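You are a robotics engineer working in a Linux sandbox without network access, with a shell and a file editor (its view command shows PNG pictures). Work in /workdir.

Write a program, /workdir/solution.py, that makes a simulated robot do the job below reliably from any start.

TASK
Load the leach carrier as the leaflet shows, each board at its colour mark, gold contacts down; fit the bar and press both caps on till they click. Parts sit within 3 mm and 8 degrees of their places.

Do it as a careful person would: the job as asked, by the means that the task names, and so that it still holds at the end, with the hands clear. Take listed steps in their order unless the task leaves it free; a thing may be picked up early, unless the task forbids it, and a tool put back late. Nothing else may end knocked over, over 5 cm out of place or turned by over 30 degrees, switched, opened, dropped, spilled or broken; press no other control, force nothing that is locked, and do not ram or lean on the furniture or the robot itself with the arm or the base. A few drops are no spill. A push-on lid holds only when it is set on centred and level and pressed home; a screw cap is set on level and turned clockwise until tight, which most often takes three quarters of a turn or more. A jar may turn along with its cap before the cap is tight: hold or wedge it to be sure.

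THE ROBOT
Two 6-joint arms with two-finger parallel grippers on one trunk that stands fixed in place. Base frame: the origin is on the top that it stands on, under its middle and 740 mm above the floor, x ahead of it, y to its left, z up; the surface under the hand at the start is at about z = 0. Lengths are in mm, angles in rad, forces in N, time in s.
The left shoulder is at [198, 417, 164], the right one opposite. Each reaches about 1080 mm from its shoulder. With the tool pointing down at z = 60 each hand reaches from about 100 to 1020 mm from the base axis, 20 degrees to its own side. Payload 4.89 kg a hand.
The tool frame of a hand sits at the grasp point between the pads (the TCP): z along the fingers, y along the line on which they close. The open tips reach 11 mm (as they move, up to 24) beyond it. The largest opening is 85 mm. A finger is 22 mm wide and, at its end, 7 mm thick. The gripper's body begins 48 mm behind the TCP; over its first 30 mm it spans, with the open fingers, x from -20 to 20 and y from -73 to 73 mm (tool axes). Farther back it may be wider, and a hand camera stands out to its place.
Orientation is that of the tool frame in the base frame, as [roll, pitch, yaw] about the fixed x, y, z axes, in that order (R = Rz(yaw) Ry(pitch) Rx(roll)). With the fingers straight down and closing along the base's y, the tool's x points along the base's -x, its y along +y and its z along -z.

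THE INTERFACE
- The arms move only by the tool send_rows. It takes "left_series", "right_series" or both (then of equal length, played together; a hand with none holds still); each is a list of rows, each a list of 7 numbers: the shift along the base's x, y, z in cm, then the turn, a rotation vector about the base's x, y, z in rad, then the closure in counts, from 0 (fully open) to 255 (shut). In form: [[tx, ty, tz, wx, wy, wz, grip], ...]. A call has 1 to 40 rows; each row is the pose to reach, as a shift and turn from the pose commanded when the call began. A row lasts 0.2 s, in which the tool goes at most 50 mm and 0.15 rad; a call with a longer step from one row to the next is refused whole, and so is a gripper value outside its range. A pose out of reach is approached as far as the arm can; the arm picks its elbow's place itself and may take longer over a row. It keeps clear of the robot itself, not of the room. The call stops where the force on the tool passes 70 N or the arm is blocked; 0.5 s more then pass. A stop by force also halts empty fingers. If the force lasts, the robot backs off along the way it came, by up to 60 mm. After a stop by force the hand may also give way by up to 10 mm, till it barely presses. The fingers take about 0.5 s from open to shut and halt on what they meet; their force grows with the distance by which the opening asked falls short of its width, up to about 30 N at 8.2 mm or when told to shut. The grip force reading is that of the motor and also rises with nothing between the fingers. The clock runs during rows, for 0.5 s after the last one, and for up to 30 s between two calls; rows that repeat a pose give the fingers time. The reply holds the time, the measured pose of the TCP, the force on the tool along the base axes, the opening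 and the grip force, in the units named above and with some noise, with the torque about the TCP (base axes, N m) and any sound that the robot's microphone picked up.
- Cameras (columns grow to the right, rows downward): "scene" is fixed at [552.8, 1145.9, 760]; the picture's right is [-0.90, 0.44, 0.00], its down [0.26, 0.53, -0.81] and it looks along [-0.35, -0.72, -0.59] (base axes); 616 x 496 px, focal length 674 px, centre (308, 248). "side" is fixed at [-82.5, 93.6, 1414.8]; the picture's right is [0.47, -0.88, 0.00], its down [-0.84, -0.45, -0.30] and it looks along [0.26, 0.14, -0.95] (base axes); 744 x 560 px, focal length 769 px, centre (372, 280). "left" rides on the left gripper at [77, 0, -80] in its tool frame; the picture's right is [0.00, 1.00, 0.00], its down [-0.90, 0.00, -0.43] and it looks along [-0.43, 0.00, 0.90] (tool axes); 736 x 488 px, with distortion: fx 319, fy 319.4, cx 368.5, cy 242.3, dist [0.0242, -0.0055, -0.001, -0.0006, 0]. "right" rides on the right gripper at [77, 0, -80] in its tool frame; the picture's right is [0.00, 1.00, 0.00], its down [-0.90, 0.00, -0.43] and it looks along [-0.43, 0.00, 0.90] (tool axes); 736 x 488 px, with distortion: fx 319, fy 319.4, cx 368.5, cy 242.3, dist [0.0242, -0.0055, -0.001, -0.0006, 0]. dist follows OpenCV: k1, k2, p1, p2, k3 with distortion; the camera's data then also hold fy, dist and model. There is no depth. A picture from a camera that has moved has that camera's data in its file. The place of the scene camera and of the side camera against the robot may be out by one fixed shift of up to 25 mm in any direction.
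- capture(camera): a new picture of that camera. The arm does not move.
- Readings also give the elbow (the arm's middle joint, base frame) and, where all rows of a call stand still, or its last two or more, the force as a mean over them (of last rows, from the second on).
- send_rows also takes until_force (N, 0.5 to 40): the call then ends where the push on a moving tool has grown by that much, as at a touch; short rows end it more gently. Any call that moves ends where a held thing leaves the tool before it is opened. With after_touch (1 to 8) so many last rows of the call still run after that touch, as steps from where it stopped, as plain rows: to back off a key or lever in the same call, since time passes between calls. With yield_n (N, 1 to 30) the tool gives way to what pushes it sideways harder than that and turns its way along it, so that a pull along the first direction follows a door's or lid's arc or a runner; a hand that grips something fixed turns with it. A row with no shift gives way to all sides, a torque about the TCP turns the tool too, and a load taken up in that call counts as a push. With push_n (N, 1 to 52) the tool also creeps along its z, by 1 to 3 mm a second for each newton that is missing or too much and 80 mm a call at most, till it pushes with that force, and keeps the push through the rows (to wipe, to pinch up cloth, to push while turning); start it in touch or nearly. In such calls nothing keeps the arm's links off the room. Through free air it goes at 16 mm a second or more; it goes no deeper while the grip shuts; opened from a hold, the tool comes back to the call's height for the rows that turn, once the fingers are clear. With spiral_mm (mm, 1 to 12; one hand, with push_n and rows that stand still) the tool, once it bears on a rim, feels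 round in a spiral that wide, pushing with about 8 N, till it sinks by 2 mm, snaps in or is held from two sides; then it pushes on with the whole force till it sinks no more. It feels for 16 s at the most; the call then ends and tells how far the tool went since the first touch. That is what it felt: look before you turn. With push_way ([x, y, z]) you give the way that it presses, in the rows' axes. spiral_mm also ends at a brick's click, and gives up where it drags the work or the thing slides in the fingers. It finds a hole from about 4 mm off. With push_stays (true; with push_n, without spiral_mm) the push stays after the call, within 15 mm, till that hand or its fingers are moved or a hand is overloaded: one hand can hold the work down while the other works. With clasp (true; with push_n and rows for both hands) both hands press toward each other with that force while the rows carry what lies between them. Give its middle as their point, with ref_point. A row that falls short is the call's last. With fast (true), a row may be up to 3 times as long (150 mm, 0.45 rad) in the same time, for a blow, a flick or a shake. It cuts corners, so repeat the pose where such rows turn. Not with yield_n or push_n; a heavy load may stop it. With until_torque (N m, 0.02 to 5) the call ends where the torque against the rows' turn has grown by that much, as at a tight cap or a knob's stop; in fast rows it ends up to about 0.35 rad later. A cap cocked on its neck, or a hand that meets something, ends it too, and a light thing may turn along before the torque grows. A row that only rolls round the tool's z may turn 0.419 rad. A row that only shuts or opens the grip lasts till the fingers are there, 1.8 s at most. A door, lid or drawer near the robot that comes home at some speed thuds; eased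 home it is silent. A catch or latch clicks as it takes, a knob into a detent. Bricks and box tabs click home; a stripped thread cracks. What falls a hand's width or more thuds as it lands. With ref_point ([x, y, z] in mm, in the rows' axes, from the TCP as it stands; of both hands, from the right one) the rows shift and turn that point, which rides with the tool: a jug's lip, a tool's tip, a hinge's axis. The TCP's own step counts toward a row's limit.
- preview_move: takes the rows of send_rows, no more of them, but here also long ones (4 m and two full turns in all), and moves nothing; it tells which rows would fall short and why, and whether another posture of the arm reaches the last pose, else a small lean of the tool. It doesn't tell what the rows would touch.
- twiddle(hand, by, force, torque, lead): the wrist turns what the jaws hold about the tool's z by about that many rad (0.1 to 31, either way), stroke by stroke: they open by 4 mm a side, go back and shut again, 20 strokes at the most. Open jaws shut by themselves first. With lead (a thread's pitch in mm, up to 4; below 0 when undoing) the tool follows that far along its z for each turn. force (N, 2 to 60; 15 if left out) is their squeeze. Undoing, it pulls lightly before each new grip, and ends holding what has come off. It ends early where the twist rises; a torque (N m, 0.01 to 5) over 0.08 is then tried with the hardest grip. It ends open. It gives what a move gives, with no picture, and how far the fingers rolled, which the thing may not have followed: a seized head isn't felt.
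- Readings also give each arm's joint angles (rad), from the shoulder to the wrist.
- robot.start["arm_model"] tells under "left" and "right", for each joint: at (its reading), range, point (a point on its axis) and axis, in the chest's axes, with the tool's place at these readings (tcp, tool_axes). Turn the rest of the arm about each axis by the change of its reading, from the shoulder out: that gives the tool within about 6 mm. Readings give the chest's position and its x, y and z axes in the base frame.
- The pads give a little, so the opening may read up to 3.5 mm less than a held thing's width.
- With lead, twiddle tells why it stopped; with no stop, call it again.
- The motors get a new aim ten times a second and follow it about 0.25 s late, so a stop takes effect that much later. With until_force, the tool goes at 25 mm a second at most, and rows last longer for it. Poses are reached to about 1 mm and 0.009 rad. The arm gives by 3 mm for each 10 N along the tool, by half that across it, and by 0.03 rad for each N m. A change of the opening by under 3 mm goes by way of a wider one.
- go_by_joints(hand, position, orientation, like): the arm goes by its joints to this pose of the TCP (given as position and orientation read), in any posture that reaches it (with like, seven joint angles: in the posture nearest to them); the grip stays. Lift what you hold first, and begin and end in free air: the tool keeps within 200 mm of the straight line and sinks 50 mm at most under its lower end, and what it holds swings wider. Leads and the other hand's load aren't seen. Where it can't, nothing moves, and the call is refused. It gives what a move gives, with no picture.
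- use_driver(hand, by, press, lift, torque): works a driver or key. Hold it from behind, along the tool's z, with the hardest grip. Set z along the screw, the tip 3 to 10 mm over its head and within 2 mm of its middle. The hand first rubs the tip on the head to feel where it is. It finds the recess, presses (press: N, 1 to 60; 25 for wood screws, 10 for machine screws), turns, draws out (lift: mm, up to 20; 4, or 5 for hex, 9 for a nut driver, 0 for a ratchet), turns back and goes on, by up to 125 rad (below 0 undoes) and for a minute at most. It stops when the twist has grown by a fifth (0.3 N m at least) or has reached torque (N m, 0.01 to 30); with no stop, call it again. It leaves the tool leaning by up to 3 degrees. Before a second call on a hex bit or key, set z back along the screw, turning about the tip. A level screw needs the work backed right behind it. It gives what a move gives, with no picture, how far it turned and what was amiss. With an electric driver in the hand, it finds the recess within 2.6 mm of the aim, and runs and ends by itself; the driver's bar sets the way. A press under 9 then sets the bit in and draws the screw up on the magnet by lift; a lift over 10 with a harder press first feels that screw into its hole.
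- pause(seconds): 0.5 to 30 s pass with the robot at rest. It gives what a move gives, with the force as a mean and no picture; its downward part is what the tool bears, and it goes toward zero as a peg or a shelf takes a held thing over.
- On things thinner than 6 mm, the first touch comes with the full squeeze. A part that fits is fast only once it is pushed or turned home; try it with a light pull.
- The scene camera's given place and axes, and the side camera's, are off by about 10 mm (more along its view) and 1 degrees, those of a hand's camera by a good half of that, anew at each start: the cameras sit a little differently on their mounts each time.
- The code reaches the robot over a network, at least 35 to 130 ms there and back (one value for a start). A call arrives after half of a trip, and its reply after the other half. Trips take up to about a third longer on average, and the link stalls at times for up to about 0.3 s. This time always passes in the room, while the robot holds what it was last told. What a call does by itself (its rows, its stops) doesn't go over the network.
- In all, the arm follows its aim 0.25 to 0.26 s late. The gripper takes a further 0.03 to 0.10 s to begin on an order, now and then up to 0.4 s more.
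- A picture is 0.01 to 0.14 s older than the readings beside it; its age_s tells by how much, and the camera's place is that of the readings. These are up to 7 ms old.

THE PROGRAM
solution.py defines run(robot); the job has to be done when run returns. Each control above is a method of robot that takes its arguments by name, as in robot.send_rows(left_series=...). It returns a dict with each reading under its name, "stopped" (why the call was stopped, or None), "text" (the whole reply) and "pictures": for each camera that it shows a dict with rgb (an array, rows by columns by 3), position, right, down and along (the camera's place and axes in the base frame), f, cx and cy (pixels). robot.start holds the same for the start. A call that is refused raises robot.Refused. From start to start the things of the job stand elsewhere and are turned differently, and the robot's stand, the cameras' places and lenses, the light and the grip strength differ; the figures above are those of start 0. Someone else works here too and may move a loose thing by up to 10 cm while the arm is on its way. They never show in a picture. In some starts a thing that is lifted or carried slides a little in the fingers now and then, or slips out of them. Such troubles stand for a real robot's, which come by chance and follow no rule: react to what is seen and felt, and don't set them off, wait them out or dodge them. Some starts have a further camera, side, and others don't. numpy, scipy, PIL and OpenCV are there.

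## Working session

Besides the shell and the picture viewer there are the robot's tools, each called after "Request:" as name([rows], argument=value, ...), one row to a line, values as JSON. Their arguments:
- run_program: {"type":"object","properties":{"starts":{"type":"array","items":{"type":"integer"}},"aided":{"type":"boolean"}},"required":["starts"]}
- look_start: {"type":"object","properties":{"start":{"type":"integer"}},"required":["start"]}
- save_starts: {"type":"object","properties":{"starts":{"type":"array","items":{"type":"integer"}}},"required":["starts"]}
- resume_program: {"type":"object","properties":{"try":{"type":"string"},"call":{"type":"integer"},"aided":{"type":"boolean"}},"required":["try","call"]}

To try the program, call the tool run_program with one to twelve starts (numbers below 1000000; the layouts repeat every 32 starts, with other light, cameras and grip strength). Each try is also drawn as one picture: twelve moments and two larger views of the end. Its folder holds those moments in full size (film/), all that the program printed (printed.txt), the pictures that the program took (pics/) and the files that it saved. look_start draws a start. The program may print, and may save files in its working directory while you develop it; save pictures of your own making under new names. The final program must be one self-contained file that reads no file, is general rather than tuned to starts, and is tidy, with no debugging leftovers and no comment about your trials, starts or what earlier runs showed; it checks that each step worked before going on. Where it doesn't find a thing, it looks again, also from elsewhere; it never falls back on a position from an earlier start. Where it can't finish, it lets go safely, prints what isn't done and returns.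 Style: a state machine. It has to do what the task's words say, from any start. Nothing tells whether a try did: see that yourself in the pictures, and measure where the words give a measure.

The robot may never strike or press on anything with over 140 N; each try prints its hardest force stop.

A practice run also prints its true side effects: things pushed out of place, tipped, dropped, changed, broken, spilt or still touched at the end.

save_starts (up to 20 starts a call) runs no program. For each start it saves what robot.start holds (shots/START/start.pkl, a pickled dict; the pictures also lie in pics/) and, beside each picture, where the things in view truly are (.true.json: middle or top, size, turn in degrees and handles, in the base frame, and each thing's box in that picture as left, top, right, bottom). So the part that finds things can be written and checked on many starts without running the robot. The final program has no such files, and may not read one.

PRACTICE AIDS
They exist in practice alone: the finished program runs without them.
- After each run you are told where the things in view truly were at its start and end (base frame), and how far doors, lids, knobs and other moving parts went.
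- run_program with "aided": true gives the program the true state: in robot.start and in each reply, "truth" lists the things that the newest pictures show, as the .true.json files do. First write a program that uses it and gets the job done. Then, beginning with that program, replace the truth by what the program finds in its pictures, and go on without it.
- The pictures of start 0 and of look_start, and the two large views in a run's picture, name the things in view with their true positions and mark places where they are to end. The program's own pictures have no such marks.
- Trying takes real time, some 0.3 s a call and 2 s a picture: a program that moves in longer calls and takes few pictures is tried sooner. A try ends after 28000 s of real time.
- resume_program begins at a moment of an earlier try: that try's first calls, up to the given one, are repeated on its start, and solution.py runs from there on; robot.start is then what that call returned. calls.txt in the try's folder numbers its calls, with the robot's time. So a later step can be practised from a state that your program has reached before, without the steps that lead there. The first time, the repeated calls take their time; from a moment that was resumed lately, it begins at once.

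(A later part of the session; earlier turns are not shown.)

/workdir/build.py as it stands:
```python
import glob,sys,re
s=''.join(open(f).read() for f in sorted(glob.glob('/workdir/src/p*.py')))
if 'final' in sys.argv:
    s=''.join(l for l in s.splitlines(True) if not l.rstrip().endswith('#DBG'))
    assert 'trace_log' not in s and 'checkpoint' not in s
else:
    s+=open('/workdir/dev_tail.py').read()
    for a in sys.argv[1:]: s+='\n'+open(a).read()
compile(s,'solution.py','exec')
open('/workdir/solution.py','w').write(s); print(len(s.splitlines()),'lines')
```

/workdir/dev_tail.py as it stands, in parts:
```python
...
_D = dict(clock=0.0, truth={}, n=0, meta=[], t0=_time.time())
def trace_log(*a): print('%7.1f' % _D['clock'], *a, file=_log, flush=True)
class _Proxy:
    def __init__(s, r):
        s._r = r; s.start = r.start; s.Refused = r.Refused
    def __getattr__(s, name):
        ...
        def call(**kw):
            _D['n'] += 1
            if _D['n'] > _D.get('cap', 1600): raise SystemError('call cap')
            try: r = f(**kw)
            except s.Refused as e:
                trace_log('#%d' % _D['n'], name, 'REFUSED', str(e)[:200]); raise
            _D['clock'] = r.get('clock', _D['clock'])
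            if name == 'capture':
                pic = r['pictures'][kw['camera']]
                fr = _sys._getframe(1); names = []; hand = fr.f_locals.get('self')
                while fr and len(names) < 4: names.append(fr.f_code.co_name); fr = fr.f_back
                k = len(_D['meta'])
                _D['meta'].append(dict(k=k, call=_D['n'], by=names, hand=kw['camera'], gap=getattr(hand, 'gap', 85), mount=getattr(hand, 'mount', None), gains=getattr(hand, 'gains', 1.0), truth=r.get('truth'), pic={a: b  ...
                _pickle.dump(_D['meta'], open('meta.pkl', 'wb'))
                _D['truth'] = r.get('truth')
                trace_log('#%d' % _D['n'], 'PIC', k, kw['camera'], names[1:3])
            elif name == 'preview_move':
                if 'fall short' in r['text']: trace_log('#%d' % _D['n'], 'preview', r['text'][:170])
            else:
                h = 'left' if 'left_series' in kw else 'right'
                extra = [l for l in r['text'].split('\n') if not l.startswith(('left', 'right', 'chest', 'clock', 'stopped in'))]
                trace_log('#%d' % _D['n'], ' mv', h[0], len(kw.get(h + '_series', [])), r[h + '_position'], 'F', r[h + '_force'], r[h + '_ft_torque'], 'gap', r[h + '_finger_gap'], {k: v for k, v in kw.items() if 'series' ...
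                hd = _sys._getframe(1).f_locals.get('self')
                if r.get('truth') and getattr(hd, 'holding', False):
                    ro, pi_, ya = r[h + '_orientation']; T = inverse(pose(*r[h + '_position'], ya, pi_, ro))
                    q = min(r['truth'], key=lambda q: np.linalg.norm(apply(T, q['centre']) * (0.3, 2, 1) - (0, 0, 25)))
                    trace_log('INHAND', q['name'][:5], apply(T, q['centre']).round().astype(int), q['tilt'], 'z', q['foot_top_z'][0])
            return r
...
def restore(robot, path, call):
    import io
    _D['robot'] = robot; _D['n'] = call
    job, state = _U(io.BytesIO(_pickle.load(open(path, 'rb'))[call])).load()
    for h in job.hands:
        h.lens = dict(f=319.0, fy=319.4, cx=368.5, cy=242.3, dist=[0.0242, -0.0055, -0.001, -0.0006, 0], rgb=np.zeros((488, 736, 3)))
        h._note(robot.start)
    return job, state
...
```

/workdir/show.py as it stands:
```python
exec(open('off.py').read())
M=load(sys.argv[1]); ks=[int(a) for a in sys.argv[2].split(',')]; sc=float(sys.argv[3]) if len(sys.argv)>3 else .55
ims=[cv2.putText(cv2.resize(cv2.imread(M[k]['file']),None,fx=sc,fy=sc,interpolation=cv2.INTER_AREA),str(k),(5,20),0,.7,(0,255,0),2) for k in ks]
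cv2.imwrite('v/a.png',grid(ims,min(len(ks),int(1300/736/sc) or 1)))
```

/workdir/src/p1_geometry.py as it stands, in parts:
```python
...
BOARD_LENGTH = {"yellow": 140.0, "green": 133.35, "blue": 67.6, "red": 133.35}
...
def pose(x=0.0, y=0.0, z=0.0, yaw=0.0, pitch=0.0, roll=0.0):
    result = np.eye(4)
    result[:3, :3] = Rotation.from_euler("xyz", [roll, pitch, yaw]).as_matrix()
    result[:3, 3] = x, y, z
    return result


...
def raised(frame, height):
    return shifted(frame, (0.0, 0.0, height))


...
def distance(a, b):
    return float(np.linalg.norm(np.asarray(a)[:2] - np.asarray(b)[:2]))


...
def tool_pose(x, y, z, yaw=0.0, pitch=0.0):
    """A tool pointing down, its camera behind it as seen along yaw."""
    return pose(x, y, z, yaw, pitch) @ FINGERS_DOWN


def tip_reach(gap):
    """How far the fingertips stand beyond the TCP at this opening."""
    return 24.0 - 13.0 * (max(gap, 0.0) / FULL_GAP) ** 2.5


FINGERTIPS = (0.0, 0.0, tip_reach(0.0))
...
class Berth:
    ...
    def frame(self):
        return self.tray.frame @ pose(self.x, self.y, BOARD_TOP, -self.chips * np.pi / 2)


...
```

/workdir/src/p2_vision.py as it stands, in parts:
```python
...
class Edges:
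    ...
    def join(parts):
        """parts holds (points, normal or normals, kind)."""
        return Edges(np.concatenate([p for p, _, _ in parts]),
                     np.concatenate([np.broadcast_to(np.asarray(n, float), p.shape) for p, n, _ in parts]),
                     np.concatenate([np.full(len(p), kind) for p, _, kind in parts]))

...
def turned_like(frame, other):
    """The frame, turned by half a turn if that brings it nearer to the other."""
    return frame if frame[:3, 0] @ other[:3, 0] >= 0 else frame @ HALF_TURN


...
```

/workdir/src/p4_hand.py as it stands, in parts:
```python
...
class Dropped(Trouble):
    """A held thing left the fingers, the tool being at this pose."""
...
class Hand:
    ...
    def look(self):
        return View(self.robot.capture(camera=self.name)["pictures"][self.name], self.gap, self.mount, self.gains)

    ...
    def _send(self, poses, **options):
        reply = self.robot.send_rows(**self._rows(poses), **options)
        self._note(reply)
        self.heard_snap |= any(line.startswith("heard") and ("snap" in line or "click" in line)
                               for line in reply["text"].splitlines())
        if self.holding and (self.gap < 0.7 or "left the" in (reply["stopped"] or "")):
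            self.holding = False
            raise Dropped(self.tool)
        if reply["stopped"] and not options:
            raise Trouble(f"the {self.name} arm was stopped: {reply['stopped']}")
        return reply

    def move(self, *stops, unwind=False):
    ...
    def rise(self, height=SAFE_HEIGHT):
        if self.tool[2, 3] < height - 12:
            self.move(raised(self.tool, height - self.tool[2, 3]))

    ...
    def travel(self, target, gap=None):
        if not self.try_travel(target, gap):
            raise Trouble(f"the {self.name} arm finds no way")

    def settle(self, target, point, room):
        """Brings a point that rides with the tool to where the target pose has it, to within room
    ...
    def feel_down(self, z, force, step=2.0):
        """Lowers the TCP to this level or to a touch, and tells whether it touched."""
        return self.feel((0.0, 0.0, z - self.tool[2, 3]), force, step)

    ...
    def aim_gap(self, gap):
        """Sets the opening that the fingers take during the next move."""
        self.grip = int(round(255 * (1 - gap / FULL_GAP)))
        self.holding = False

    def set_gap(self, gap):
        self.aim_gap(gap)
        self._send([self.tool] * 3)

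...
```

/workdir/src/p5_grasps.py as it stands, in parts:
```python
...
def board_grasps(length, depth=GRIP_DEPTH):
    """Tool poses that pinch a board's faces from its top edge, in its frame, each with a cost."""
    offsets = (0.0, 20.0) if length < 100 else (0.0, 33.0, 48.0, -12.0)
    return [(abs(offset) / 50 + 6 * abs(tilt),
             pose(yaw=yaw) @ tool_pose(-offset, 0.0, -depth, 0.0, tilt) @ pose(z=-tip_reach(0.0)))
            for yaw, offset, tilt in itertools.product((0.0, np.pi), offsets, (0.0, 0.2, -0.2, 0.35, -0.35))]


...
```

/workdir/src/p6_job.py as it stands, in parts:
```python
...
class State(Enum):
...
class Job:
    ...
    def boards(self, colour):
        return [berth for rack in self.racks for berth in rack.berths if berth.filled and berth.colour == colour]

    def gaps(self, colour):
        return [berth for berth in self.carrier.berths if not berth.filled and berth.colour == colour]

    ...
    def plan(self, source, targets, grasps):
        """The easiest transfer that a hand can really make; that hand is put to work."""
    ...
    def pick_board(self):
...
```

```bash
cd /workdir && cat > lg.py <<'EOF'
import sys,re,glob
r=sys.argv[1].split(':'); d=glob.glob(f"runs/{int(r[0]):03d}_start{r[1]}")[0]
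L=open(d+'/log.txt').read().splitlines()
if len(sys.argv)>3:
    for l in L:
        try: t=float(l.split()[0])
        except: continue
        if float(sys.argv[2])<=t<=float(sys.argv[3]):
            l=re.sub(r'\s+',' ',l).replace('stopped in row','STOP').replace('the force on the tool changed by as much as was as','force')
            print(l[:170])
else:
    t0=float(sys.argv[2]) if len(sys.argv)>2 else 0; out=''; last=None
    for l in L:
        w=l.split()
        try: t=float(w[0])
        except: continue
        if t<t0: continue
        l=re.sub(r'\s+',' ',' '.join(w[1:]))
        if w[1]=='==':
            if w[2] in('CHOOSE_BOARD','SURVEY','CALIBRATE','READ_RACKS'): continue
            out+=f"\n{t:.0f} #{w[-1]} {w[2]}"
        elif w[1] in('T','stray','DRAG','TROUBLE','HEIGHT','EMULATE','HANDOVER','gold','LOWERED','CAP','end','TURN','lying'): out+=' | '+l[:95]
        elif w[2:3]==['PIC']: out+=' p'+w[3]
    print(out)
EOF
python3 lg.py 23:2 | cut -c1-260 | head -30;  python3 lg.py 23:11 | cut -c1-260 | head -48; python3 lg.py 23:12 | cut -c1-260 | head -20
```

```text
 p0 p1 p2 p3 p4 p5 p6 p7 p8 p9 p10 p11 p12 p13
98 #54 PICK_BOARD p14 | EMULATE drop yellow | TROUBLE PICK_BOARD Dropped('a part slipped out of the fingers')
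112 #63 FIND_STRAY p15 p16 p17 | stray [322.2 347.1 30.7] [-88.7 11.6 9. ] 2.03 3.21 | T yellow [318.0, 350.0, 18.0] 4.0 90 [17.0, 19.0]
126 #73 DRAG_STRAY | DRAG [25. 1. 0.] | TROUBLE DRAG_STRAY Trouble('the fingertips missed a fallen board')
139 #77 FIND_STRAY p18 p19 p20 | stray [321.6 347.8 29.6] [89.8 10.4 8.2] 2.0 3.2 | T yellow [318.0, 350.0, 18.0] 4.0 90 [17.0, 19.0]
154 #88 RIGHT_STRAY p21 | HEIGHT True -0.24
184 #105 FIND_STRAY p22 p23 p24 | stray [322.1 347.6 30.5] [-89.1 11.2 8.8] 2.11 3.22 | T yellow [318.0, 350.0, 18.0] 4.0 90 [17.0, 19.0]
198 #115 DRAG_STRAY | DRAG [25. 2. 0.]
220 #121 FIND_STRAY p25 p26 p27 | stray [334.1 346.8 32. ] [-87.8 15.1 10.3] 1.86 3.26 | T yellow [329.0, 351.0, 18.0] 4.0 90 [17.0, 19.0]
234 #131 DRAG_STRAY | DRAG [-38. -7. 0.] | TROUBLE DRAG_STRAY Trouble('the fingertips missed a fallen board')
255 #135 FIND_STRAY p28 p29 p30 | stray [333.1 348.1 30.1] [91.2 13. 8.9] 2.05 3.18 | T yellow [329.0, 351.0, 18.0] 4.0 90 [17.0, 19.0]
270 #146 DRAG_STRAY | DRAG [-39. -6. 0.]
290 #152 FIND_STRAY p31 p32 p33 | stray [307.3 342.2 32.3] [86.3 11.3 10.1] 1.81 3.3 | T yellow [303.0, 347.0, 18.0] 4.0 90 [17.0, 19.0]
306 #162 RIGHT_STRAY p34 | HEIGHT True 3.15
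338 #179 FIND_STRAY p35 p36 p37 | stray [306.2 344.7 27.2] [84.7 7.5 9.2] 1.99 3.15 | T green [321.0, 327.0, 27.0] 3.0 3 [8.0, 45.0] | T yellow [303.0, 347.0, 18.0] 4.0 90 [17.0, 19.0]
352 #189 RIGHT_STRAY p38 | HEIGHT True 3.46
383 #208 FIND_STRAY p39 p40 p41 | stray [305.9 345.2 26.8] [83.1 7.1 8.5] 1.96 3.13 | T green [322.0, 327.0, 27.0] 3.0 3 [8.0, 45.0] | T yellow [303.0, 347.0, 18.0] 4.0 90 [17.0, 19.0]
397 #218 RIGHT_STRAY p42 | HEIGHT True 3.27
428 #236 FIND_STRAY p43 p44 p45 | stray [306.3 344.8 28.3] [82.5 8.1 9.4] 1.88 3.17 | T green [322.0, 329.0, 27.0] 3.0 6 [8.0, 45.0] | T yellow [303.0, 347.0, 18.0] 4.0 90 [17.0, 19.0]
442 #246 RIGHT_STRAY p46 | HEIGHT True 3.48
474 #264 FIND_STRAY p47 p48 p49 | stray [306.5 345.7 26.6] [86.6 7.6 8.5] 1.93 3.13 | T green [322.0, 328.0, 27.0] 3.0 3 [8.0, 45.0] | T yellow [303.0, 348.0, 18.0] 4.0 90 [17.0, 19.0]
488 #274 RIGHT_STRAY p50 | HEIGHT True 3.29
523 #292 FIND_STRAY p51 p52 p53 | stray [306.1 346.1 25.5] [-94.1 6.4 8.1] 1.94 3.11 | T green [322.0, 328.0, 27.0] 3.0 3 [8.0, 45.0] | T yellow [303.0, 348.0, 18.0] 4.0 90 [17.0, 19.0]
538 #302 RIGHT_STRAY p54 | HEIGHT True 3.28
569 #321 FIND_STRAY p55 p56 p57 | stray [306.7 345.5 26.5] [85.7 7.2 8.5] 1.97 3.14 | T green [322.0, 328.0, 27.0] 3.0 3 [8.0, 45.0] | T yellow [303.0, 348.0, 18.0] 4.0 90 [17.0, 19.0]
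583 #331 RIGHT_STRAY p58 | HEIGHT True 3.1
612 #348 FIND_STRAY
612 #348 WITHDRAW
 p0 p1 p2 p3 p4 p5 p6 p7 p8 p9 p10 p11 p12 p13
104 #56 PICK_BOARD p14 | EMULATE drop yellow | TROUBLE PICK_BOARD Dropped('a part slipped out of the fingers')
119 #65 FIND_STRAY p15 p16 p17 | stray [326.5 309.4 30.8] [-5.9 -0. 1.6] 0.8 1.15
134 #76 PINCH_STRAY p18
149 #85 INSERT_BOARD p19 | end shift -1.0999999999996817 p20
160 #93 CHECK_BOARD | HEIGHT True 5.07
165 #96 RESEAT_BOARD | HEIGHT True 6.98
179 #104 CHECK_BOARD | HEIGHT True -0.3
186 #110 PICK_BOARD p21 | EMULATE lean yellow | TROUBLE PICK_BOARD Dropped('a part slipped out of the fingers')
202 #120 FIND_STRAY p22 p23 p24 | stray [ 233.2 -120.6 28.3] [ -4.6 0. -23.9] 0.73 0.97
218 #133 PICK_BOARD p25
233 #140 INSERT_BOARD p26 | end shift -0.8999999999996646 p27
246 #150 CHECK_BOARD | HEIGHT True -0.3
253 #156 PICK_BOARD p28 | EMULATE lean green | TROUBLE PICK_BOARD Dropped('a part slipped out of the fingers')
271 #167 FIND_STRAY p29 p30 p31 | stray [323.8 374.9 24.1] [-15.6 0.3 1.9] 0.41 0.91
287 #180 PICK_BOARD p32
305 #189 INSERT_BOARD p33 | end shift -0.8999999999996788 p34
317 #198 CHECK_BOARD | HEIGHT True -0.23
324 #204 PICK_BOARD p35 | EMULATE bench green | EMULATE drop green | TROUBLE PICK_BOARD Dropped('a part slipped out of the fingers')
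342 #216 FIND_STRAY p36 p37 p38 | stray [328.1 297.4 19.2] [93.5 1. 1.8] 2.12 2.98 | T green [327.0, 294.0, 18.0] 2.0 90 [17.0, 19.0]
356 #226 DRAG_STRAY | DRAG [ 0. -15. 0.]
374 #232 FIND_STRAY p39 p40 p41 | stray [329. 286. 19.3] [92.6 1.4 1.8] 2.11 2.98 | T green [327.0, 283.0, 18.0] 2.0 90 [17.0, 19.0]
388 #242 LIFT_STRAY | TROUBLE LIFT_STRAY Trouble('the left arm was stopped: stopped in row 3 (left hand): the held th
401 #248 FIND_STRAY p42 p43 p44 | stray [326.2 259.1 1.2] [89.5 -1.7 5.7] 1.61 2.05 | T green [326.0, 256.0, 1.0] 6.0 90 [0.0, 2.0]
416 #259 DRAG_STRAY | DRAG [-35. -3. 0.]
436 #265 FIND_STRAY p45 p46 p47 | stray [301.6 255.9 1.1] [-89.4 0.4 5.9] 1.97 2.55 | T green [301.0, 253.0, 1.0] 6.0 90 [0.0, 2.0]
451 #275 DRAG_STRAY | DRAG [-15. -2. 0.]
471 #281 FIND_STRAY p48 p49 p50 | stray [289.4 254.4 1.4] [89.9 0.9 6.1] 1.86 2.56 | T green [289.0, 252.0, 1.0] 6.0 90 [0.0, 2.0]
485 #291 LIFT_STRAY | TROUBLE LIFT_STRAY Trouble('the fingers missed a part')
516 #301 FIND_STRAY p51 p52 p53 | stray [292. 245.9 1.5] [-93.7 0.6 10.6] 1.54 2.57 | T green [291.0, 242.0, 1.0] 11.0 90 [0.0, 2.0]
537 #313 DRAG_STRAY | DRAG [98. 18. 0.]
560 #319 FIND_STRAY p54 p55 p56 | stray [379.7 264.8 1.5] [-91.1 1.1 10.2] 1.5 2.54 | T green [378.0, 261.0, 1.0] 11.0 90 [0.0, 2.0]
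574 #329 LIFT_STRAY | TROUBLE LIFT_STRAY Trouble('the fingers missed a part')
589 #336 FIND_STRAY p57 p58 p59 | stray [381.2 253. 1.6] [87.1 0.5 2.6] 1.65 2.58 | T green [380.0, 250.0, 1.0] 3.0 90 [0.0, 2.0]
605 #347 LIFT_STRAY | TROUBLE LIFT_STRAY Trouble('the fingers missed a part')
621 #354 FIND_STRAY p60 p61 p62 | stray [380.4 264.3 1.7] [91.5 0.6 17.8] 1.56 2.52 | T green [379.0, 261.0, 1.0] 18.0 90 [0.0, 2.0]
648 #367 LIFT_STRAY | TROUBLE LIFT_STRAY Trouble('the fingers missed a part')
670 #374 FIND_STRAY p63 p64 p65 | stray [381.3 264.4 1.8] [85.5 0.5 16.7] 1.61 2.53 | T green [380.0, 261.0, 1.0] 17.0 90 [0.0, 2.0]
686 #385 LIFT_STRAY | TROUBLE LIFT_STRAY Trouble('the fingers missed a part')
710 #392 FIND_STRAY p66 p67 p68 | stray [381.2 265.8 1.9] [-92.4 0.7 17.4] 1.58 2.5 | T green [379.0, 262.0, 1.0] 17.0 90 [0.0, 2.0]
726 #403 LIFT_STRAY | TROUBLE LIFT_STRAY Trouble('the fingers missed a part')
742 #410 FIND_STRAY p69 p70 p71 | stray [382. 260.1 1.7] [-92.9 1. 12.9] 1.67 2.57 | T green [381.0, 256.0, 1.0] 13.0 90 [0.0, 2.0]
758 #421 LIFT_STRAY | TROUBLE LIFT_STRAY Trouble('the fingers missed a part')
772 #428 FIND_STRAY
772 #428 WITHDRAW
 p0 p1 p2 p3 p4 p5 p6 p7 p8 p9 p10 p11 p12 p13
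105 #56 PICK_BOARD p14 | EMULATE drop yellow | TROUBLE PICK_BOARD Dropped('a part slipped out of the fingers')
122 #65 FIND_STRAY | TROUBLE FIND_STRAY Trouble('the right arm was stopped: stopped in row 1 (right hand): the held 
123 #67 FIND_STRAY p15 p16 p17 | stray [246.3 301.8 24.2] [ 66. -0.3 -16.7] 2.69 2.93 | T yellow [246.0, 301.0, 24.0] -16.0 52 [14.0, 34.0]
144 #79 RIGHT_STRAY p18 | HEIGHT True -0.3
180 #99 FIND_STRAY p19 p20 p21 | stray [249.8 313.5 30.5] [-11.5 -0. -16.8] 1.0 1.26
199 #110 PINCH_STRAY p22
230 #121 INSERT_BOARD p23 | end shift 0.30000000000035243 p24
241 #129 CHECK_BOARD | HEIGHT True 4.78
246 #132 RESEAT_BOARD | HEIGHT True 6.89
260 #140 CHECK_BOARD | HEIGHT True -0.4
268 #146 PICK_BOARD p25 | EMULATE lean yellow | TROUBLE PICK_BOARD Dropped('a part slipped out of the fingers')
285 #157 FIND_STRAY p26 p27 p28 | stray [280.3 -67.8 30.7] [ -7.1 -0.1 -19. ] 0.82 1.2
306 #169 PINCH_STRAY p29
326 #179 INSERT_BOARD p30 | end shift -0.19999999999966178 p31
340 #189 CHECK_BOARD | HEIGHT True -0.16
347 #195 PICK_BOARD p32 p33
353 #203 PICK_BOARD p34 | EMULATE lean green | TROUBLE PICK_BOARD Dropped('a part slipped out of the fingers')
368 #213 FIND_STRAY | TROUBLE FIND_STRAY Trouble('the right arm finds no way')
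368 #221 FIND_STRAY | TROUBLE FIND_STRAY Trouble('the right arm finds no way')
```

```bash
cd /workdir && python3 lg.py 23:11 389 402; echo; python3 lg.py 23:11 575 590; echo; python3 lg.py 23:11 606 622;echo; python3 lg.py 23:12 366 369 | head -12; python3 show.py 23:2 15,16,17 .58; cp v/a.png v/b.png; python3 show.py 23:12 26,27,28 .58; python3 -c "
import cv2,numpy as np
cv2.imwrite('v/a.png',np.vstack([cv2.imread('v/b.png'),cv2.imread('v/a.png')]))"
```

```text
 394.4 #245 mv l 17 [385.5, 287.6, 100.6] F [0.2, -0.7, 0.6] [0.03, -0.05, -0.03] gap 40.1 
 396.0 #246 mv l 5 [385.8, 287.7, 49.7] F [-0.1, -0.7, 0.8] [0.01, 0.01, -0.01] gap 40.1 
 396.0 settled 1 [ 0.15 -0.03 -1.33] [-1.6 2. 0.3]
 399.1 #247 mv l 15 [386.1, 287.7, 39.3] F [-0.1, -0.2, -0.2] [0.0, 0.01, 0.02] gap 40.1 {'until_force': 2.0} STOP 13 (left hand): forceked; the commanded pose now l 
 400.6 #248 mv l 3 [386.2, 287.7, 42.9] F [0.1, 0.0, 2.5] [-0.02, 0.02, 0.0] gap 0.1 STOP 3 (left hand): the held thing left the tool; the commanded pose is now the measu
 400.6 TROUBLE LIFT_STRAY Trouble('the left arm was stopped: STOP 3 (left hand): the held thing left the tool; the commanded pose is now the measured one')
 400.6 == CHOOSE_BOARD after call 248
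 400.6 == FIND_STRAY after call 248

 580.9 #332 mv r 17 [434.6, 274.4, 81.5] F [-0.4, -0.4, 0.1] [0.01, 0.04, -0.03] gap 39.4 
 582.5 #333 mv r 5 [435.1, 275.1, 34.3] F [0.1, 0.1, 0.4] [0.04, 0.01, -0.02] gap 39.4 
 582.5 settled 1 [-0.28 0.4 0.27] [-0.6 2. -2.1]
 586.0 #334 mv r 17 [436.5, 275.2, 22.5] F [-0.1, 0.1, 0.0] [0.03, -0.02, 0.03] gap 39.4 {'until_force': 2.0} STOP 14 (right hand): forceked; the commanded pose now 
 587.4 #335 mv r 3 [436.5, 275.7, 25.3] F [-0.8, 0.8, 5.8] [-0.05, 0.07, -0.02] gap 0.0 
 589.4 #336 mv r 3 [436.6, 275.7, 24.8] F [0.3, 0.9, 0.2] [-0.01, 0.0, 0.01] gap 39.9 
 589.4 TROUBLE LIFT_STRAY Trouble('the fingers missed a part')
 589.4 == CHOOSE_BOARD after call 336
 589.4 == FIND_STRAY after call 336

 614.0 #350 mv r 18 [438.2, 256.1, 81.4] F [0.0, 0.4, 0.2] [0.01, -0.02, -0.01] gap 40.2 
 615.6 #351 mv r 5 [436.2, 255.9, 33.9] F [0.2, 0.6, -0.8] [0.02, 0.01, 0.01] gap 40.2 
 615.6 settled 1 [-1.59 0.33 -0.12] [ 3.6 1. -3. ]
 617.6 #352 mv r 16 [437.4, 254.3, 30.2] F [0.0, 0.0, 0.5] [0.02, -0.03, -0.01] gap 40.2 {'until_force': 2.0} STOP 7 (right hand): forceked; the commanded pose now l 
 619.2 #353 mv r 3 [438.0, 254.8, 31.9] F [0.2, 0.7, 4.4] [0.0, -0.06, -0.03] gap 0.0 
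 620.6 #354 mv r 3 [437.6, 254.6, 30.1] F [-0.8, 0.7, 1.8] [-0.06, -0.02, 0.0] gap 41.4 
 620.6 TROUBLE LIFT_STRAY Trouble('the fingers missed a part')
 620.6 == CHOOSE_BOARD after call 354
 620.6 == FIND_STRAY after call 354

 366.6 #212 mv r 3 [270.4, 379.9, 62.4] F [-0.1, 0.5, 0.1] [-0.02, 0.01, 0.02] gap 13.9 
 368.1 #213 mv r 3 [270.4, 379.9, 62.4] F [0.0, -0.1, -0.3] [0.0, -0.02, 0.01] gap 0.1 
 368.1 TROUBLE PICK_BOARD Dropped('a part slipped out of the fingers')
 368.1 == CHOOSE_BOARD after call 213
 368.1 == FIND_STRAY after call 213
 368.1 #214 preview right hand would fall short: row 1 (row 1: joint 3 at its end (1 is at the shoulder); short by 8.0 mm and 0.0 rad; another posture of the arm reaches 
 368.1 #215 preview right hand would fall short: row 1 (row 1: joint 3 at its end (1 is at the shoulder); short by 8.0 mm and 0.0 rad; another posture of the arm reaches 
 368.1 #216 preview right hand would fall short: row 1 (row 1: joint 3 at its end (1 is at the shoulder); short by 8.0 mm and 0.0 rad; another posture of the arm reaches 
 368.1 #217 preview right hand would fall short: row 1 (row 1: joint 3 at its end (1 is at the shoulder); short by 8.0 mm and 0.0 rad; another posture of the arm reaches 
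 368.1 #218 preview right hand would fall short: row 1 (row 1: joint 3 at its end (1 is at the shoulder); short by 8.0 mm and 0.0 rad; another posture of the arm reaches 
 368.1 #219 preview right hand would fall short: row 1 (row 1: joint 3 at its end (1 is at the shoulder); short by 8.0 mm and 0.0 rad; another posture of the arm reaches 
 368.1 #220 preview right hand would fall short: row 1 (row 1: joint 3 at its end (1 is at the shoulder); short by 8.0 mm and 0.0 rad; another posture of the arm reaches 
```

View /workdir/v/a.png

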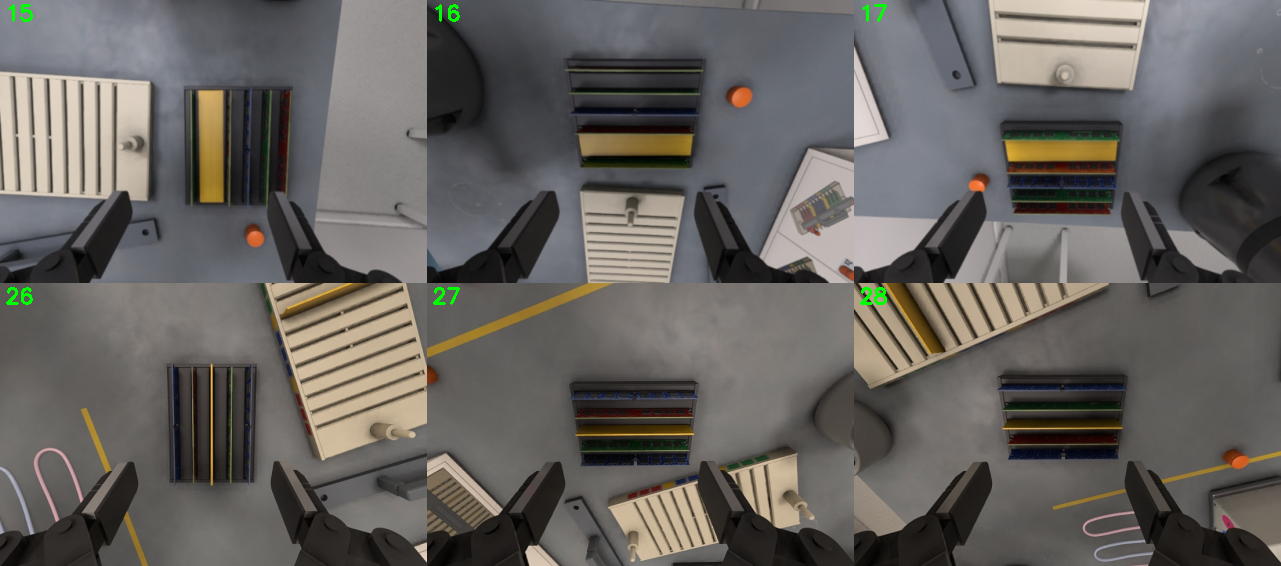

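```bash
cd /workdir && python3 - <<'EOF'
p='src/p4_hand.py'; s=open(p).read()
s=s.replace('''        if self.holding and (self.gap < 0.7 or "left the" in (reply["stopped"] or "")):
            self.holding = False
            raise Dropped(self.tool)
        if reply["stopped"] and not options:
''','''        lost = "left the" in (reply["stopped"] or "")
        if self.holding and (lost or self.gap < 0.7):
            self.holding = False
            raise Dropped(self.tool)
        if lost:
            return self._send(poses, **options)
        if reply["stopped"] and not options:
''')
open(p,'w').write(s)
p='dev_tail.py'; s=open(p).read()
s=s.replace("'gap', r[h + '_finger_gap'],","'gap', r[h + '_finger_gap'], r[h + '_finger_force'],")
open(p,'w').write(s)
EOF
cat > e7.py <<'EOF'
def flat():
    return [q for q in _D['truth'] or [] if q['tilt']>20 and 'bar' not in q['name']]
def resume(robot,job,state):
    job,state=restore(robot,'/workdir/runs/023_start12/ck.pkl',56)
    R=job.hands[1]
    for colour,spot in (('green',(430,-60)),('blue',(430,-130))):
        b=min(job.boards(colour),key=lambda b:b.frame[1,3])
        job.transfer=job.plan(b,job.gaps(colour),board_grasps(b.length)); job.visits[State.PICK_BOARD]=2
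        job.pick_board(); h=job.hand
        h.travel(tool_pose(*spot,115,0)); h.move(tool_pose(*spot,48,0)@pose(roll=0.5)); h.set_gap(40); h.rise()
        for press,up,sq in ((2,0,27),(2,0,25),(2,0,23),(5,0,26),(2,1,26)):
            h.travel(tool_pose(*spot,130,0),85); h.look()
            qs=[q for q in flat() if colour in q['name']]
            if not qs: trace_log('none'); break
            q=qs[0]; trace_log('T',q['centre'],q['yaw'],q['tilt'],q['foot_top_z']); spot=q['centre'][:2]
            L=BOARD_LENGTH[colour]
            ly=turned_like(pose(*spot,0,np.radians(q['yaw'])),np.eye(4))
            tool=ly@tool_pose(min(45,L/2-10),0,tip_reach(40))
            h.travel(raised(tool,60),40); h.settle(raised(tool,8),FINGERTIPS,(1.5,1,2)); h.feel_down(tool[2,3]-4,press,1.0)
            if up: h.move(raised(h.tool,up))
            h.set_gap(sq); z=h.tool
            h.move(raised(h.tool,40)); h.look()
            trace_log('T',(press,up,sq),h.gap,[(q['centre'],q['yaw'],q['tilt']) for q in _D['truth'] if colour in q['name'] and distance(q['centre'],spot)<60])
            h.move(raised(z,2)); h.set_gap(44); h.rise()
    return job,State.END
EOF
python3 build.py e7.py
```

```text
2147 lines
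```

Request:
resume_program(try="023_start12", call=56, aided=true)

```text
start 12: the program ran to its end; ended at 105 s after 0 calls; force stops 0; side effects: none; picture: runs/024_start12/film.png
truly, at the start (base frame, mm): leach carrier middle [222.0, 119.0, 29.0], turned 2.0 degrees; green desktop board middle [268.0, 376.0, 23.0], turned -16.0 degrees; green desktop board middle [243.0, 291.0, 23.0], turned -16.0 degrees; green desktop board middle [287.0, -49.0, 23.0], turned -18.0 degrees; yellow divider middle [249.0, 312.0, 23.0], turned -16.0 degrees; blue laptop board middle [227.0, 365.0, 23.0], turned -16.0 degrees; blue laptop board middle [296.0, 344.0, 23.0], turned -16.0 degrees; blue laptop board middle [259.0, -17.0, 23.0], turned -18.0 degrees; blue laptop board middle [328.0, -40.0, 23.0], turned -18.0 degrees; blue laptop board middle [232.0, -101.0, 23.0], turned -18.0 degrees; blue laptop board middle [300.0, -123.0, 23.0], turned -18.0 degrees; yellow divider middle [280.0, -70.0, 23.0], turned -18.0 degrees; red desktop board middle [274.0, 397.0, 23.0], turned -16.0 degrees; red desktop board middle [255.0, 333.0, 23.0], turned -16.0 degrees; red desktop board middle [273.0, -91.0, 23.0], turned -18.0 degrees; grey clamp bar middle [423.0, 170.0, 24.0], turned -90.0 degrees
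truly, at the end (base frame, mm): leach carrier middle [222.0, 119.0, 29.0], turned 2.0 degrees; green desktop board middle [268.0, 376.0, 23.0], turned -16.0 degrees; green desktop board middle [243.0, 291.0, 23.0], turned -16.0 degrees; green desktop board middle [287.0, -49.0, 23.0], turned -18.0 degrees; yellow divider middle [249.0, 312.0, 23.0], turned -16.0 degrees; blue laptop board middle [227.0, 365.0, 23.0], turned -16.0 degrees; blue laptop board middle [296.0, 344.0, 23.0], turned -16.0 degrees; blue laptop board middle [259.0, -17.0, 23.0], turned -18.0 degrees; blue laptop board middle [328.0, -40.0, 23.0], turned -18.0 degrees; blue laptop board middle [232.0, -101.0, 23.0], turned -18.0 degrees; blue laptop board middle [300.0, -123.0, 23.0], turned -18.0 degrees; yellow divider middle [280.0, -70.0, 23.0], turned -18.0 degrees; red desktop board middle [274.0, 397.0, 23.0], turned -16.0 degrees; red desktop board middle [255.0, 333.0, 23.0], turned -16.0 degrees; red desktop board middle [273.0, -91.0, 23.0], turned -18.0 degrees; grey clamp bar middle [423.0, 170.0, 24.0], turned -90.0 degrees
Traceback (most recent call last):
  File "solution.py", line 2118, in run
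    try: _run(_Proxy(robot))
         ~~~~^^^^^^^^^^^^^^^
  File "solution.py", line 2034, in run
    job, state = Job(robot), State.SURVEY
                 ~~~^^^^^^^
  File "solution.py", line 1428, in __init__
    self.hands = [Hand(robot, "left"), Hand(robot, "right")]
                  ~~~~^^^^^^^^^^^^^^^
  File "solution.py", line 1041, in __init__
    self.lens = robot.start["pictures"][name]
                ~~~~~~~~~~~~~~~~~~~~~~~^^^^^^
KeyError: 'left'

calls 0 pics 0 real 37
```

```bash
cd /workdir && python3 - <<'EOF'
p='dev_tail.py'; s=open(p).read()
s=s.replace("s._r = r; s.start = r.start; s.Refused = r.Refused","s._r = r; s.start = dict(r.start); s.Refused = r.Refused; s.start['pictures'] = {'left': None, 'right': None, **r.start['pictures']}")
open(p,'w').write(s)
EOF
python3 build.py e7.py; wc -l src/*
```

```text
2147 lines
  266 src/p1_geometry.py
  358 src/p2_vision.py
  376 src/p3_parts.py
  242 src/p4_hand.py
  143 src/p5_grasps.py
  662 src/p6_job.py
 2047 total
```

Request:
resume_program(try="023_start12", call=56, aided=true)

```text
start 12: the program ran to its end; ended at 317 s after 172 calls; force stops 0; side effects: none; picture: runs/025_start12/film.png
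truly, at the start (base frame, mm): leach carrier middle [222.0, 119.0, 29.0], turned 2.0 degrees; green desktop board middle [268.0, 376.0, 23.0], turned -16.0 degrees; green desktop board middle [243.0, 291.0, 23.0], turned -16.0 degrees; green desktop board middle [287.0, -49.0, 23.0], turned -18.0 degrees; yellow divider middle [249.0, 312.0, 23.0], turned -16.0 degrees; blue laptop board middle [227.0, 365.0, 23.0], turned -16.0 degrees; blue laptop board middle [296.0, 344.0, 23.0], turned -16.0 degrees; blue laptop board middle [259.0, -17.0, 23.0], turned -18.0 degrees; blue laptop board middle [328.0, -40.0, 23.0], turned -18.0 degrees; blue laptop board middle [232.0, -101.0, 23.0], turned -18.0 degrees; blue laptop board middle [300.0, -123.0, 23.0], turned -18.0 degrees; yellow divider middle [280.0, -70.0, 23.0], turned -18.0 degrees; red desktop board middle [274.0, 397.0, 23.0], turned -16.0 degrees; red desktop board middle [255.0, 333.0, 23.0], turned -16.0 degrees; red desktop board middle [273.0, -91.0, 23.0], turned -18.0 degrees; grey clamp bar middle [423.0, 170.0, 24.0], turned -90.0 degrees
truly, at the end (base frame, mm): leach carrier middle [222.0, 119.0, 29.0], turned 2.0 degrees; green desktop board middle [268.0, 376.0, 23.0], turned -16.0 degrees; green desktop board middle [243.0, 291.0, 23.0], turned -16.0 degrees; green desktop board middle [432.0, -76.0, 1.0], turned -2.0 degrees; yellow divider middle [249.0, 312.0, 23.0], turned -16.0 degrees; blue laptop board middle [227.0, 365.0, 23.0], turned -16.0 degrees; blue laptop board middle [296.0, 344.0, 23.0], turned -16.0 degrees; blue laptop board middle [259.0, -18.0, 23.0], turned -18.0 degrees; blue laptop board middle [328.0, -40.0, 23.0], turned -18.0 degrees; blue laptop board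 middle [232.0, -101.0, 23.0], turned -18.0 degrees; blue laptop board middle [430.0, -147.0, 1.0], turned -3.0 degrees; yellow divider middle [280.0, -71.0, 23.0], turned -18.0 degrees; red desktop board middle [274.0, 397.0, 23.0], turned -16.0 degrees; red desktop board middle [255.0, 333.0, 23.0], turned -16.0 degrees; red desktop board middle [273.0, -91.0, 23.0], turned -18.0 degrees; grey clamp bar middle [423.0, 170.0, 24.0], turned -90.0 degrees
Not done: 2 yellow board(s), 3 green board(s), 6 blue board(s), 3 red board(s), the bar, a cap, a cap
calls 228 pics 22 real 114
```

```bash
cd /workdir && grep -E " T |mv . 3 |until_force': [25]" runs/025_start12/log.txt | sed -E 's/ +/ /g; s/stopped in row/STOP/' | cut -c1-135 | tail -52
```

```text
 126.1 T [433.0, -67.0, 1.0] 1.0 90 [0.0, 2.0]
 132.6 #77 mv r 13 [479.9, -65.5, 22.3] F [0.0, 0.0, -0.3] [0.02, 0.01, 0.0] gap 40.6 0.4 {'until_force': 2} STOP 11 (right hand): the 
 134.0 #78 mv r 3 [480.3, -65.4, 24.9] F [-0.8, 1.1, 6.5] [-0.1, -0.03, -0.03] gap 28.2 3.5 
 136.4 T (2, 0, 27) 27.3 [([432.0, -68.0, 1.0], 1.0, 90)]
 139.4 #83 mv r 3 [479.7, -64.9, 27.3] F [-0.4, 1.3, 0.2] [0.0, 0.0, -0.01] gap 44.2 0.0 
 143.1 T [432.0, -68.0, 1.0] 1.0 90 [0.0, 2.0]
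 149.3 #91 mv r 13 [478.5, -67.4, 22.5] F [-0.7, -0.4, 0.0] [0.0, -0.02, -0.01] gap 40.0 0.1 {'until_force': 2} STOP 9 (right hand): th
 150.7 #92 mv r 3 [479.0, -66.6, 25.6] F [-1.0, 1.2, 7.1] [-0.06, 0.01, -0.06] gap 26.9 5.0 
 153.2 T (2, 0, 25) 25.3 [([432.0, -70.0, 1.0], 0.0, 90)]
 156.1 #97 mv r 3 [478.0, -66.2, 27.3] F [-1.0, 0.3, 0.6] [-0.02, 0.0, 0.0] gap 44.0 0.1 
 159.8 T [432.0, -70.0, 1.0] 0.0 90 [0.0, 2.0]
 166.3 #105 mv r 12 [477.5, -69.4, 22.5] F [0.1, 0.3, -0.9] [-0.03, 0.02, -0.02] gap 40.2 0.0 {'until_force': 2} STOP 11 (right hand): 
 167.9 #106 mv r 3 [477.9, -69.3, 25.7] F [0.4, 0.9, 6.7] [-0.13, 0.0, 0.0] gap 23.5 0.8 
 169.3 T (2, 0, 23) 23.5 [([432.0, -72.0, 1.0], 0.0, 90)]
 172.3 #110 mv r 3 [476.8, -70.3, 27.3] F [-0.8, 0.2, 0.2] [0.0, -0.01, -0.01] gap 44.5 0.0 
 176.0 T [432.0, -72.0, 1.0] 0.0 90 [0.0, 2.0]
 184.1 #119 mv r 13 [477.0, -71.6, 22.5] F [-0.2, 0.1, 1.1] [0.0, -0.03, -0.02] gap 39.8 0.0 {'until_force': 5} STOP 12 (right hand): t
 185.5 #120 mv r 3 [477.4, -71.3, 25.4] F [-0.9, 0.9, 7.0] [-0.09, 0.0, -0.04] gap 27.3 4.8 
 187.9 T (5, 0, 26) 25.4 [([432.0, -74.0, 1.0], -1.0, 90)]
 190.9 #125 mv r 3 [476.5, -71.1, 26.9] F [0.0, 0.1, 0.2] [0.0, 0.01, 0.04] gap 43.9 0.1 
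 194.6 T [432.0, -74.0, 1.0] -1.0 90 [0.0, 2.0]
 200.6 #133 mv r 12 [479.6, -74.6, 22.5] F [-0.3, 0.2, 0.8] [0.0, -0.01, 0.01] gap 39.8 0.3 {'until_force': 2} STOP 9 (right hand): the
 203.4 #135 mv r 3 [480.0, -74.3, 25.5] F [-0.3, 0.7, 4.5] [-0.05, 0.07, -0.06] gap 27.0 2.9 
 205.8 T (2, 1, 26) 26.0 [([432.0, -76.0, 1.0], -2.0, 90)]
 208.8 #140 mv r 3 [479.8, -76.3, 27.9] F [0.0, 0.5, -0.7] [-0.03, -0.02, 0.0] gap 44.0 0.1 
 219.2 #149 mv r 3 [300.4, -123.6, 47.1] F [-0.6, -0.3, 0.2] [0.05, -0.01, -0.02] gap 2.2 24.4 
 226.6 #154 mv r 3 [430.6, -129.8, 47.7] F [0.2, -0.8, 0.2] [-0.05, 0.0, 0.0] gap 39.8 0.1 
 230.5 T [432.0, -136.0, 1.0] -1.0 90 [0.0, 2.0]
 237.8 #163 mv r 12 [454.8, -134.0, 22.7] F [0.4, 0.3, -0.4] [0.01, 0.0, -0.04] gap 40.6 0.0 {'until_force': 2} STOP 9 (right hand): th
 239.2 #164 mv r 3 [455.1, -133.5, 25.0] F [0.0, 1.3, 6.0] [-0.06, 0.05, -0.03] gap 28.8 4.1 
 241.7 T (2, 0, 27) 27.2 [([431.0, -136.0, 1.0], -1.0, 90)]
 244.6 #169 mv r 3 [454.9, -133.6, 27.3] F [0.1, -0.5, -0.3] [0.01, 0.01, 0.01] gap 44.2 0.1 
 248.2 T [431.0, -136.0, 1.0] -1.0 90 [0.0, 2.0]
 254.1 #177 mv r 11 [455.7, -134.8, 22.4] F [0.0, -0.3, 1.0] [0.0, 0.02, 0.01] gap 40.0 0.0 {'until_force': 2} STOP 9 (right hand): the
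 255.5 #178 mv r 3 [456.1, -134.5, 25.4] F [0.2, 1.0, 8.2] [-0.09, 0.04, 0.0] gap 26.8 5.8 
 258.0 T (2, 0, 25) 24.8 [([430.0, -136.0, 1.0], -1.0, 90)]
 261.0 #183 mv r 3 [455.0, -135.0, 26.6] F [0.0, 0.1, -0.8] [-0.01, 0.02, 0.0] gap 44.0 0.1 
 264.5 T [430.0, -136.0, 1.0] -1.0 90 [0.0, 2.0]
 270.7 #191 mv r 13 [454.4, -139.0, 22.7] F [-0.3, -0.7, 0.3] [-0.01, 0.02, -0.01] gap 40.5 0.0 {'until_force': 2} STOP 11 (right hand)
 272.3 #192 mv r 3 [454.8, -138.9, 25.9] F [-0.6, 0.4, 8.3] [0.02, 0.02, -0.02] gap 21.7 1.9 
 274.7 T (2, 0, 23) 22.6 [([431.0, -140.0, 1.0], -2.0, 90)]
 277.7 #197 mv r 3 [453.5, -139.5, 28.1] F [0.1, -0.4, 0.2] [0.02, 0.02, -0.01] gap 43.6 0.0 
 281.3 T [431.0, -140.0, 1.0] -2.0 90 [0.0, 2.0]
 288.1 #205 mv r 13 [457.3, -141.9, 22.6] F [0.1, -0.9, 1.3] [0.01, -0.01, 0.0] gap 39.9 0.0 {'until_force': 5} STOP 13 (right hand): t
 289.5 #206 mv r 3 [457.6, -141.5, 25.0] F [-0.6, 0.9, 6.9] [-0.08, 0.02, -0.03] gap 27.6 5.2 
 292.0 T (5, 0, 26) 26.0 [([430.0, -143.0, 1.0], -3.0, 90)]
 295.1 #211 mv r 3 [457.5, -142.1, 26.4] F [-0.3, 0.0, 0.5] [0.01, 0.01, -0.01] gap 44.0 0.0 
 298.7 T [430.0, -143.0, 1.0] -3.0 90 [0.0, 2.0]
 306.5 #220 mv r 12 [454.3, -146.3, 22.5] F [0.5, 0.6, -0.1] [0.02, -0.03, 0.0] gap 40.5 0.1 {'until_force': 2} STOP 10 (right hand): t
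 309.3 #222 mv r 3 [454.9, -146.0, 25.4] F [0.2, 0.6, 4.5] [-0.07, 0.05, -0.01] gap 27.8 3.5 
 311.8 T (2, 1, 26) 26.1 [([430.0, -147.0, 1.0], -3.0, 90)]
 314.8 #227 mv r 3 [454.1, -145.6, 29.0] F [-0.1, -0.3, -0.3] [0.0, 0.0, 0.01] gap 44.4 0.0 
```

```bash
cd /workdir && cat > e7.py <<'EOF'
def flat():
    return [q for q in _D['truth'] or [] if q['tilt']>20 and 'bar' not in q['name']]
def resume(robot,job,state):
    job,state=restore(robot,'/workdir/runs/023_start12/ck.pkl',56)
    for colour,spot in (('green',(430,-60)),):
        b=min(job.boards(colour),key=lambda b:b.frame[1,3])
        job.transfer=job.plan(b,job.gaps(colour),board_grasps(b.length)); job.visits[State.PICK_BOARD]=2
        job.pick_board(); h=job.hand
        h.travel(tool_pose(*spot,115,0)); h.move(tool_pose(*spot,48,0)@pose(roll=0.5)); h.set_gap(40); h.rise()
        for press,pitch,roll,sq in ((0,0,0,29),(15,0,0,28),(30,0,0,27),(0,.5,0,28),(15,.5,0,27),(0,0,.03,28),(0,0,-.03,28),(15,0,.03,27),(15,0,-.03,27),(40,0,0,20)):
            h.travel(tool_pose(*spot,130,0),85); h.look()
            qs=[q for q in flat() if colour in q['name']]
            if not qs: trace_log('none'); break
            q=qs[0]; trace_log('T',q['centre'],q['yaw'],q['tilt'],q['foot_top_z']); spot=q['centre'][:2]
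            L=BOARD_LENGTH[colour]
            ly=turned_like(pose(*spot,0,np.radians(q['yaw'])),np.eye(4))
            tool=ly@pose(min(45,L/2-10),0,11*np.sin(pitch))@tool_pose(0,0,0,0,pitch)@pose(roll=roll)@pose(z=-tip_reach(35))
            h.travel(raised(tool,60),35); h.settle(raised(tool,8),FINGERTIPS,(1.5,.7,2)); h.feel_down(tool[2,3]-4,2,1.0)
            if press:
                h._send([h.tool]*5,push_n=press,push_way=[0,0,-1]); h.aim_gap(sq); h._send([h.tool]*5,push_n=press,push_way=[0,0,-1])
            else: h.set_gap(sq)
            z=h.tool
            h.move(raised(h.tool,40)); h.look()
            trace_log('T',(press,pitch,roll,sq),h.gap,[(q['centre'],q['yaw'],q['tilt']) for q in _D['truth'] if colour in q['name'] and distance(q['centre'],spot)<60])
            h.move(raised(z,3)); h.set_gap(44); h.rise()
    return job,State.END
EOF
python3 build.py e7.py; grep -m1 "until_force': 2" runs/025_start12/log.txt | cut -c1-400; grep -n "stopped'\] or '')\[:110\]" dev_tail.py | wc -l
```

```text
2148 lines
  132.6 #77  mv r 13 [479.9, -65.5, 22.3] F [0.0, 0.0, -0.3] [0.02, 0.01, 0.0] gap 40.6 0.4 {'until_force': 2} stopped in row 11 (right hand): the force on the tool changed by as much as was asked; the commanded pose now  
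1
```

Request:
resume_program(try="023_start12", call=56, aided=true)

```text
start 12: the program ran to its end; ended at 310 s after 160 calls; force stops 0; side effects: none; picture: runs/026_start12/film.png
truly, at the start (base frame, mm): leach carrier middle [222.0, 119.0, 29.0], turned 2.0 degrees; green desktop board middle [268.0, 376.0, 23.0], turned -16.0 degrees; green desktop board middle [243.0, 291.0, 23.0], turned -16.0 degrees; green desktop board middle [287.0, -49.0, 23.0], turned -18.0 degrees; yellow divider middle [249.0, 312.0, 23.0], turned -16.0 degrees; blue laptop board middle [227.0, 365.0, 23.0], turned -16.0 degrees; blue laptop board middle [296.0, 344.0, 23.0], turned -16.0 degrees; blue laptop board middle [259.0, -17.0, 23.0], turned -18.0 degrees; blue laptop board middle [328.0, -40.0, 23.0], turned -18.0 degrees; blue laptop board middle [232.0, -101.0, 23.0], turned -18.0 degrees; blue laptop board middle [300.0, -123.0, 23.0], turned -18.0 degrees; yellow divider middle [280.0, -70.0, 23.0], turned -18.0 degrees; red desktop board middle [274.0, 397.0, 23.0], turned -16.0 degrees; red desktop board middle [255.0, 333.0, 23.0], turned -16.0 degrees; red desktop board middle [273.0, -91.0, 23.0], turned -18.0 degrees; grey clamp bar middle [423.0, 170.0, 24.0], turned -90.0 degrees
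truly, at the end (base frame, mm): leach carrier middle [222.0, 119.0, 29.0], turned 2.0 degrees; green desktop board middle [268.0, 376.0, 23.0], turned -16.0 degrees; green desktop board middle [243.0, 291.0, 23.0], turned -16.0 degrees; green desktop board middle [433.0, -81.0, 1.0], turned -2.0 degrees; yellow divider middle [249.0, 312.0, 23.0], turned -16.0 degrees; blue laptop board middle [227.0, 365.0, 23.0], turned -16.0 degrees; blue laptop board middle [296.0, 344.0, 23.0], turned -16.0 degrees; blue laptop board middle [259.0, -18.0, 23.0], turned -18.0 degrees; blue laptop board middle [327.0, -40.0, 23.0], turned -18.0 degrees; blue laptop board middle [232.0, -101.0, 23.0], turned -18.0 degrees; blue laptop board middle [300.0, -124.0, 23.0], turned -18.0 degrees; yellow divider middle [279.0, -71.0, 23.0], turned -18.0 degrees; red desktop board middle [274.0, 397.0, 23.0], turned -16.0 degrees; red desktop board middle [255.0, 333.0, 23.0], turned -16.0 degrees; red desktop board middle [273.0, -91.0, 23.0], turned -18.0 degrees; grey clamp bar middle [423.0, 170.0, 24.0], turned -90.0 degrees
Not done: 2 yellow board(s), 3 green board(s), 6 blue board(s), 3 red board(s), the bar, a cap, a cap
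calls 216 pics 21 real 119
```

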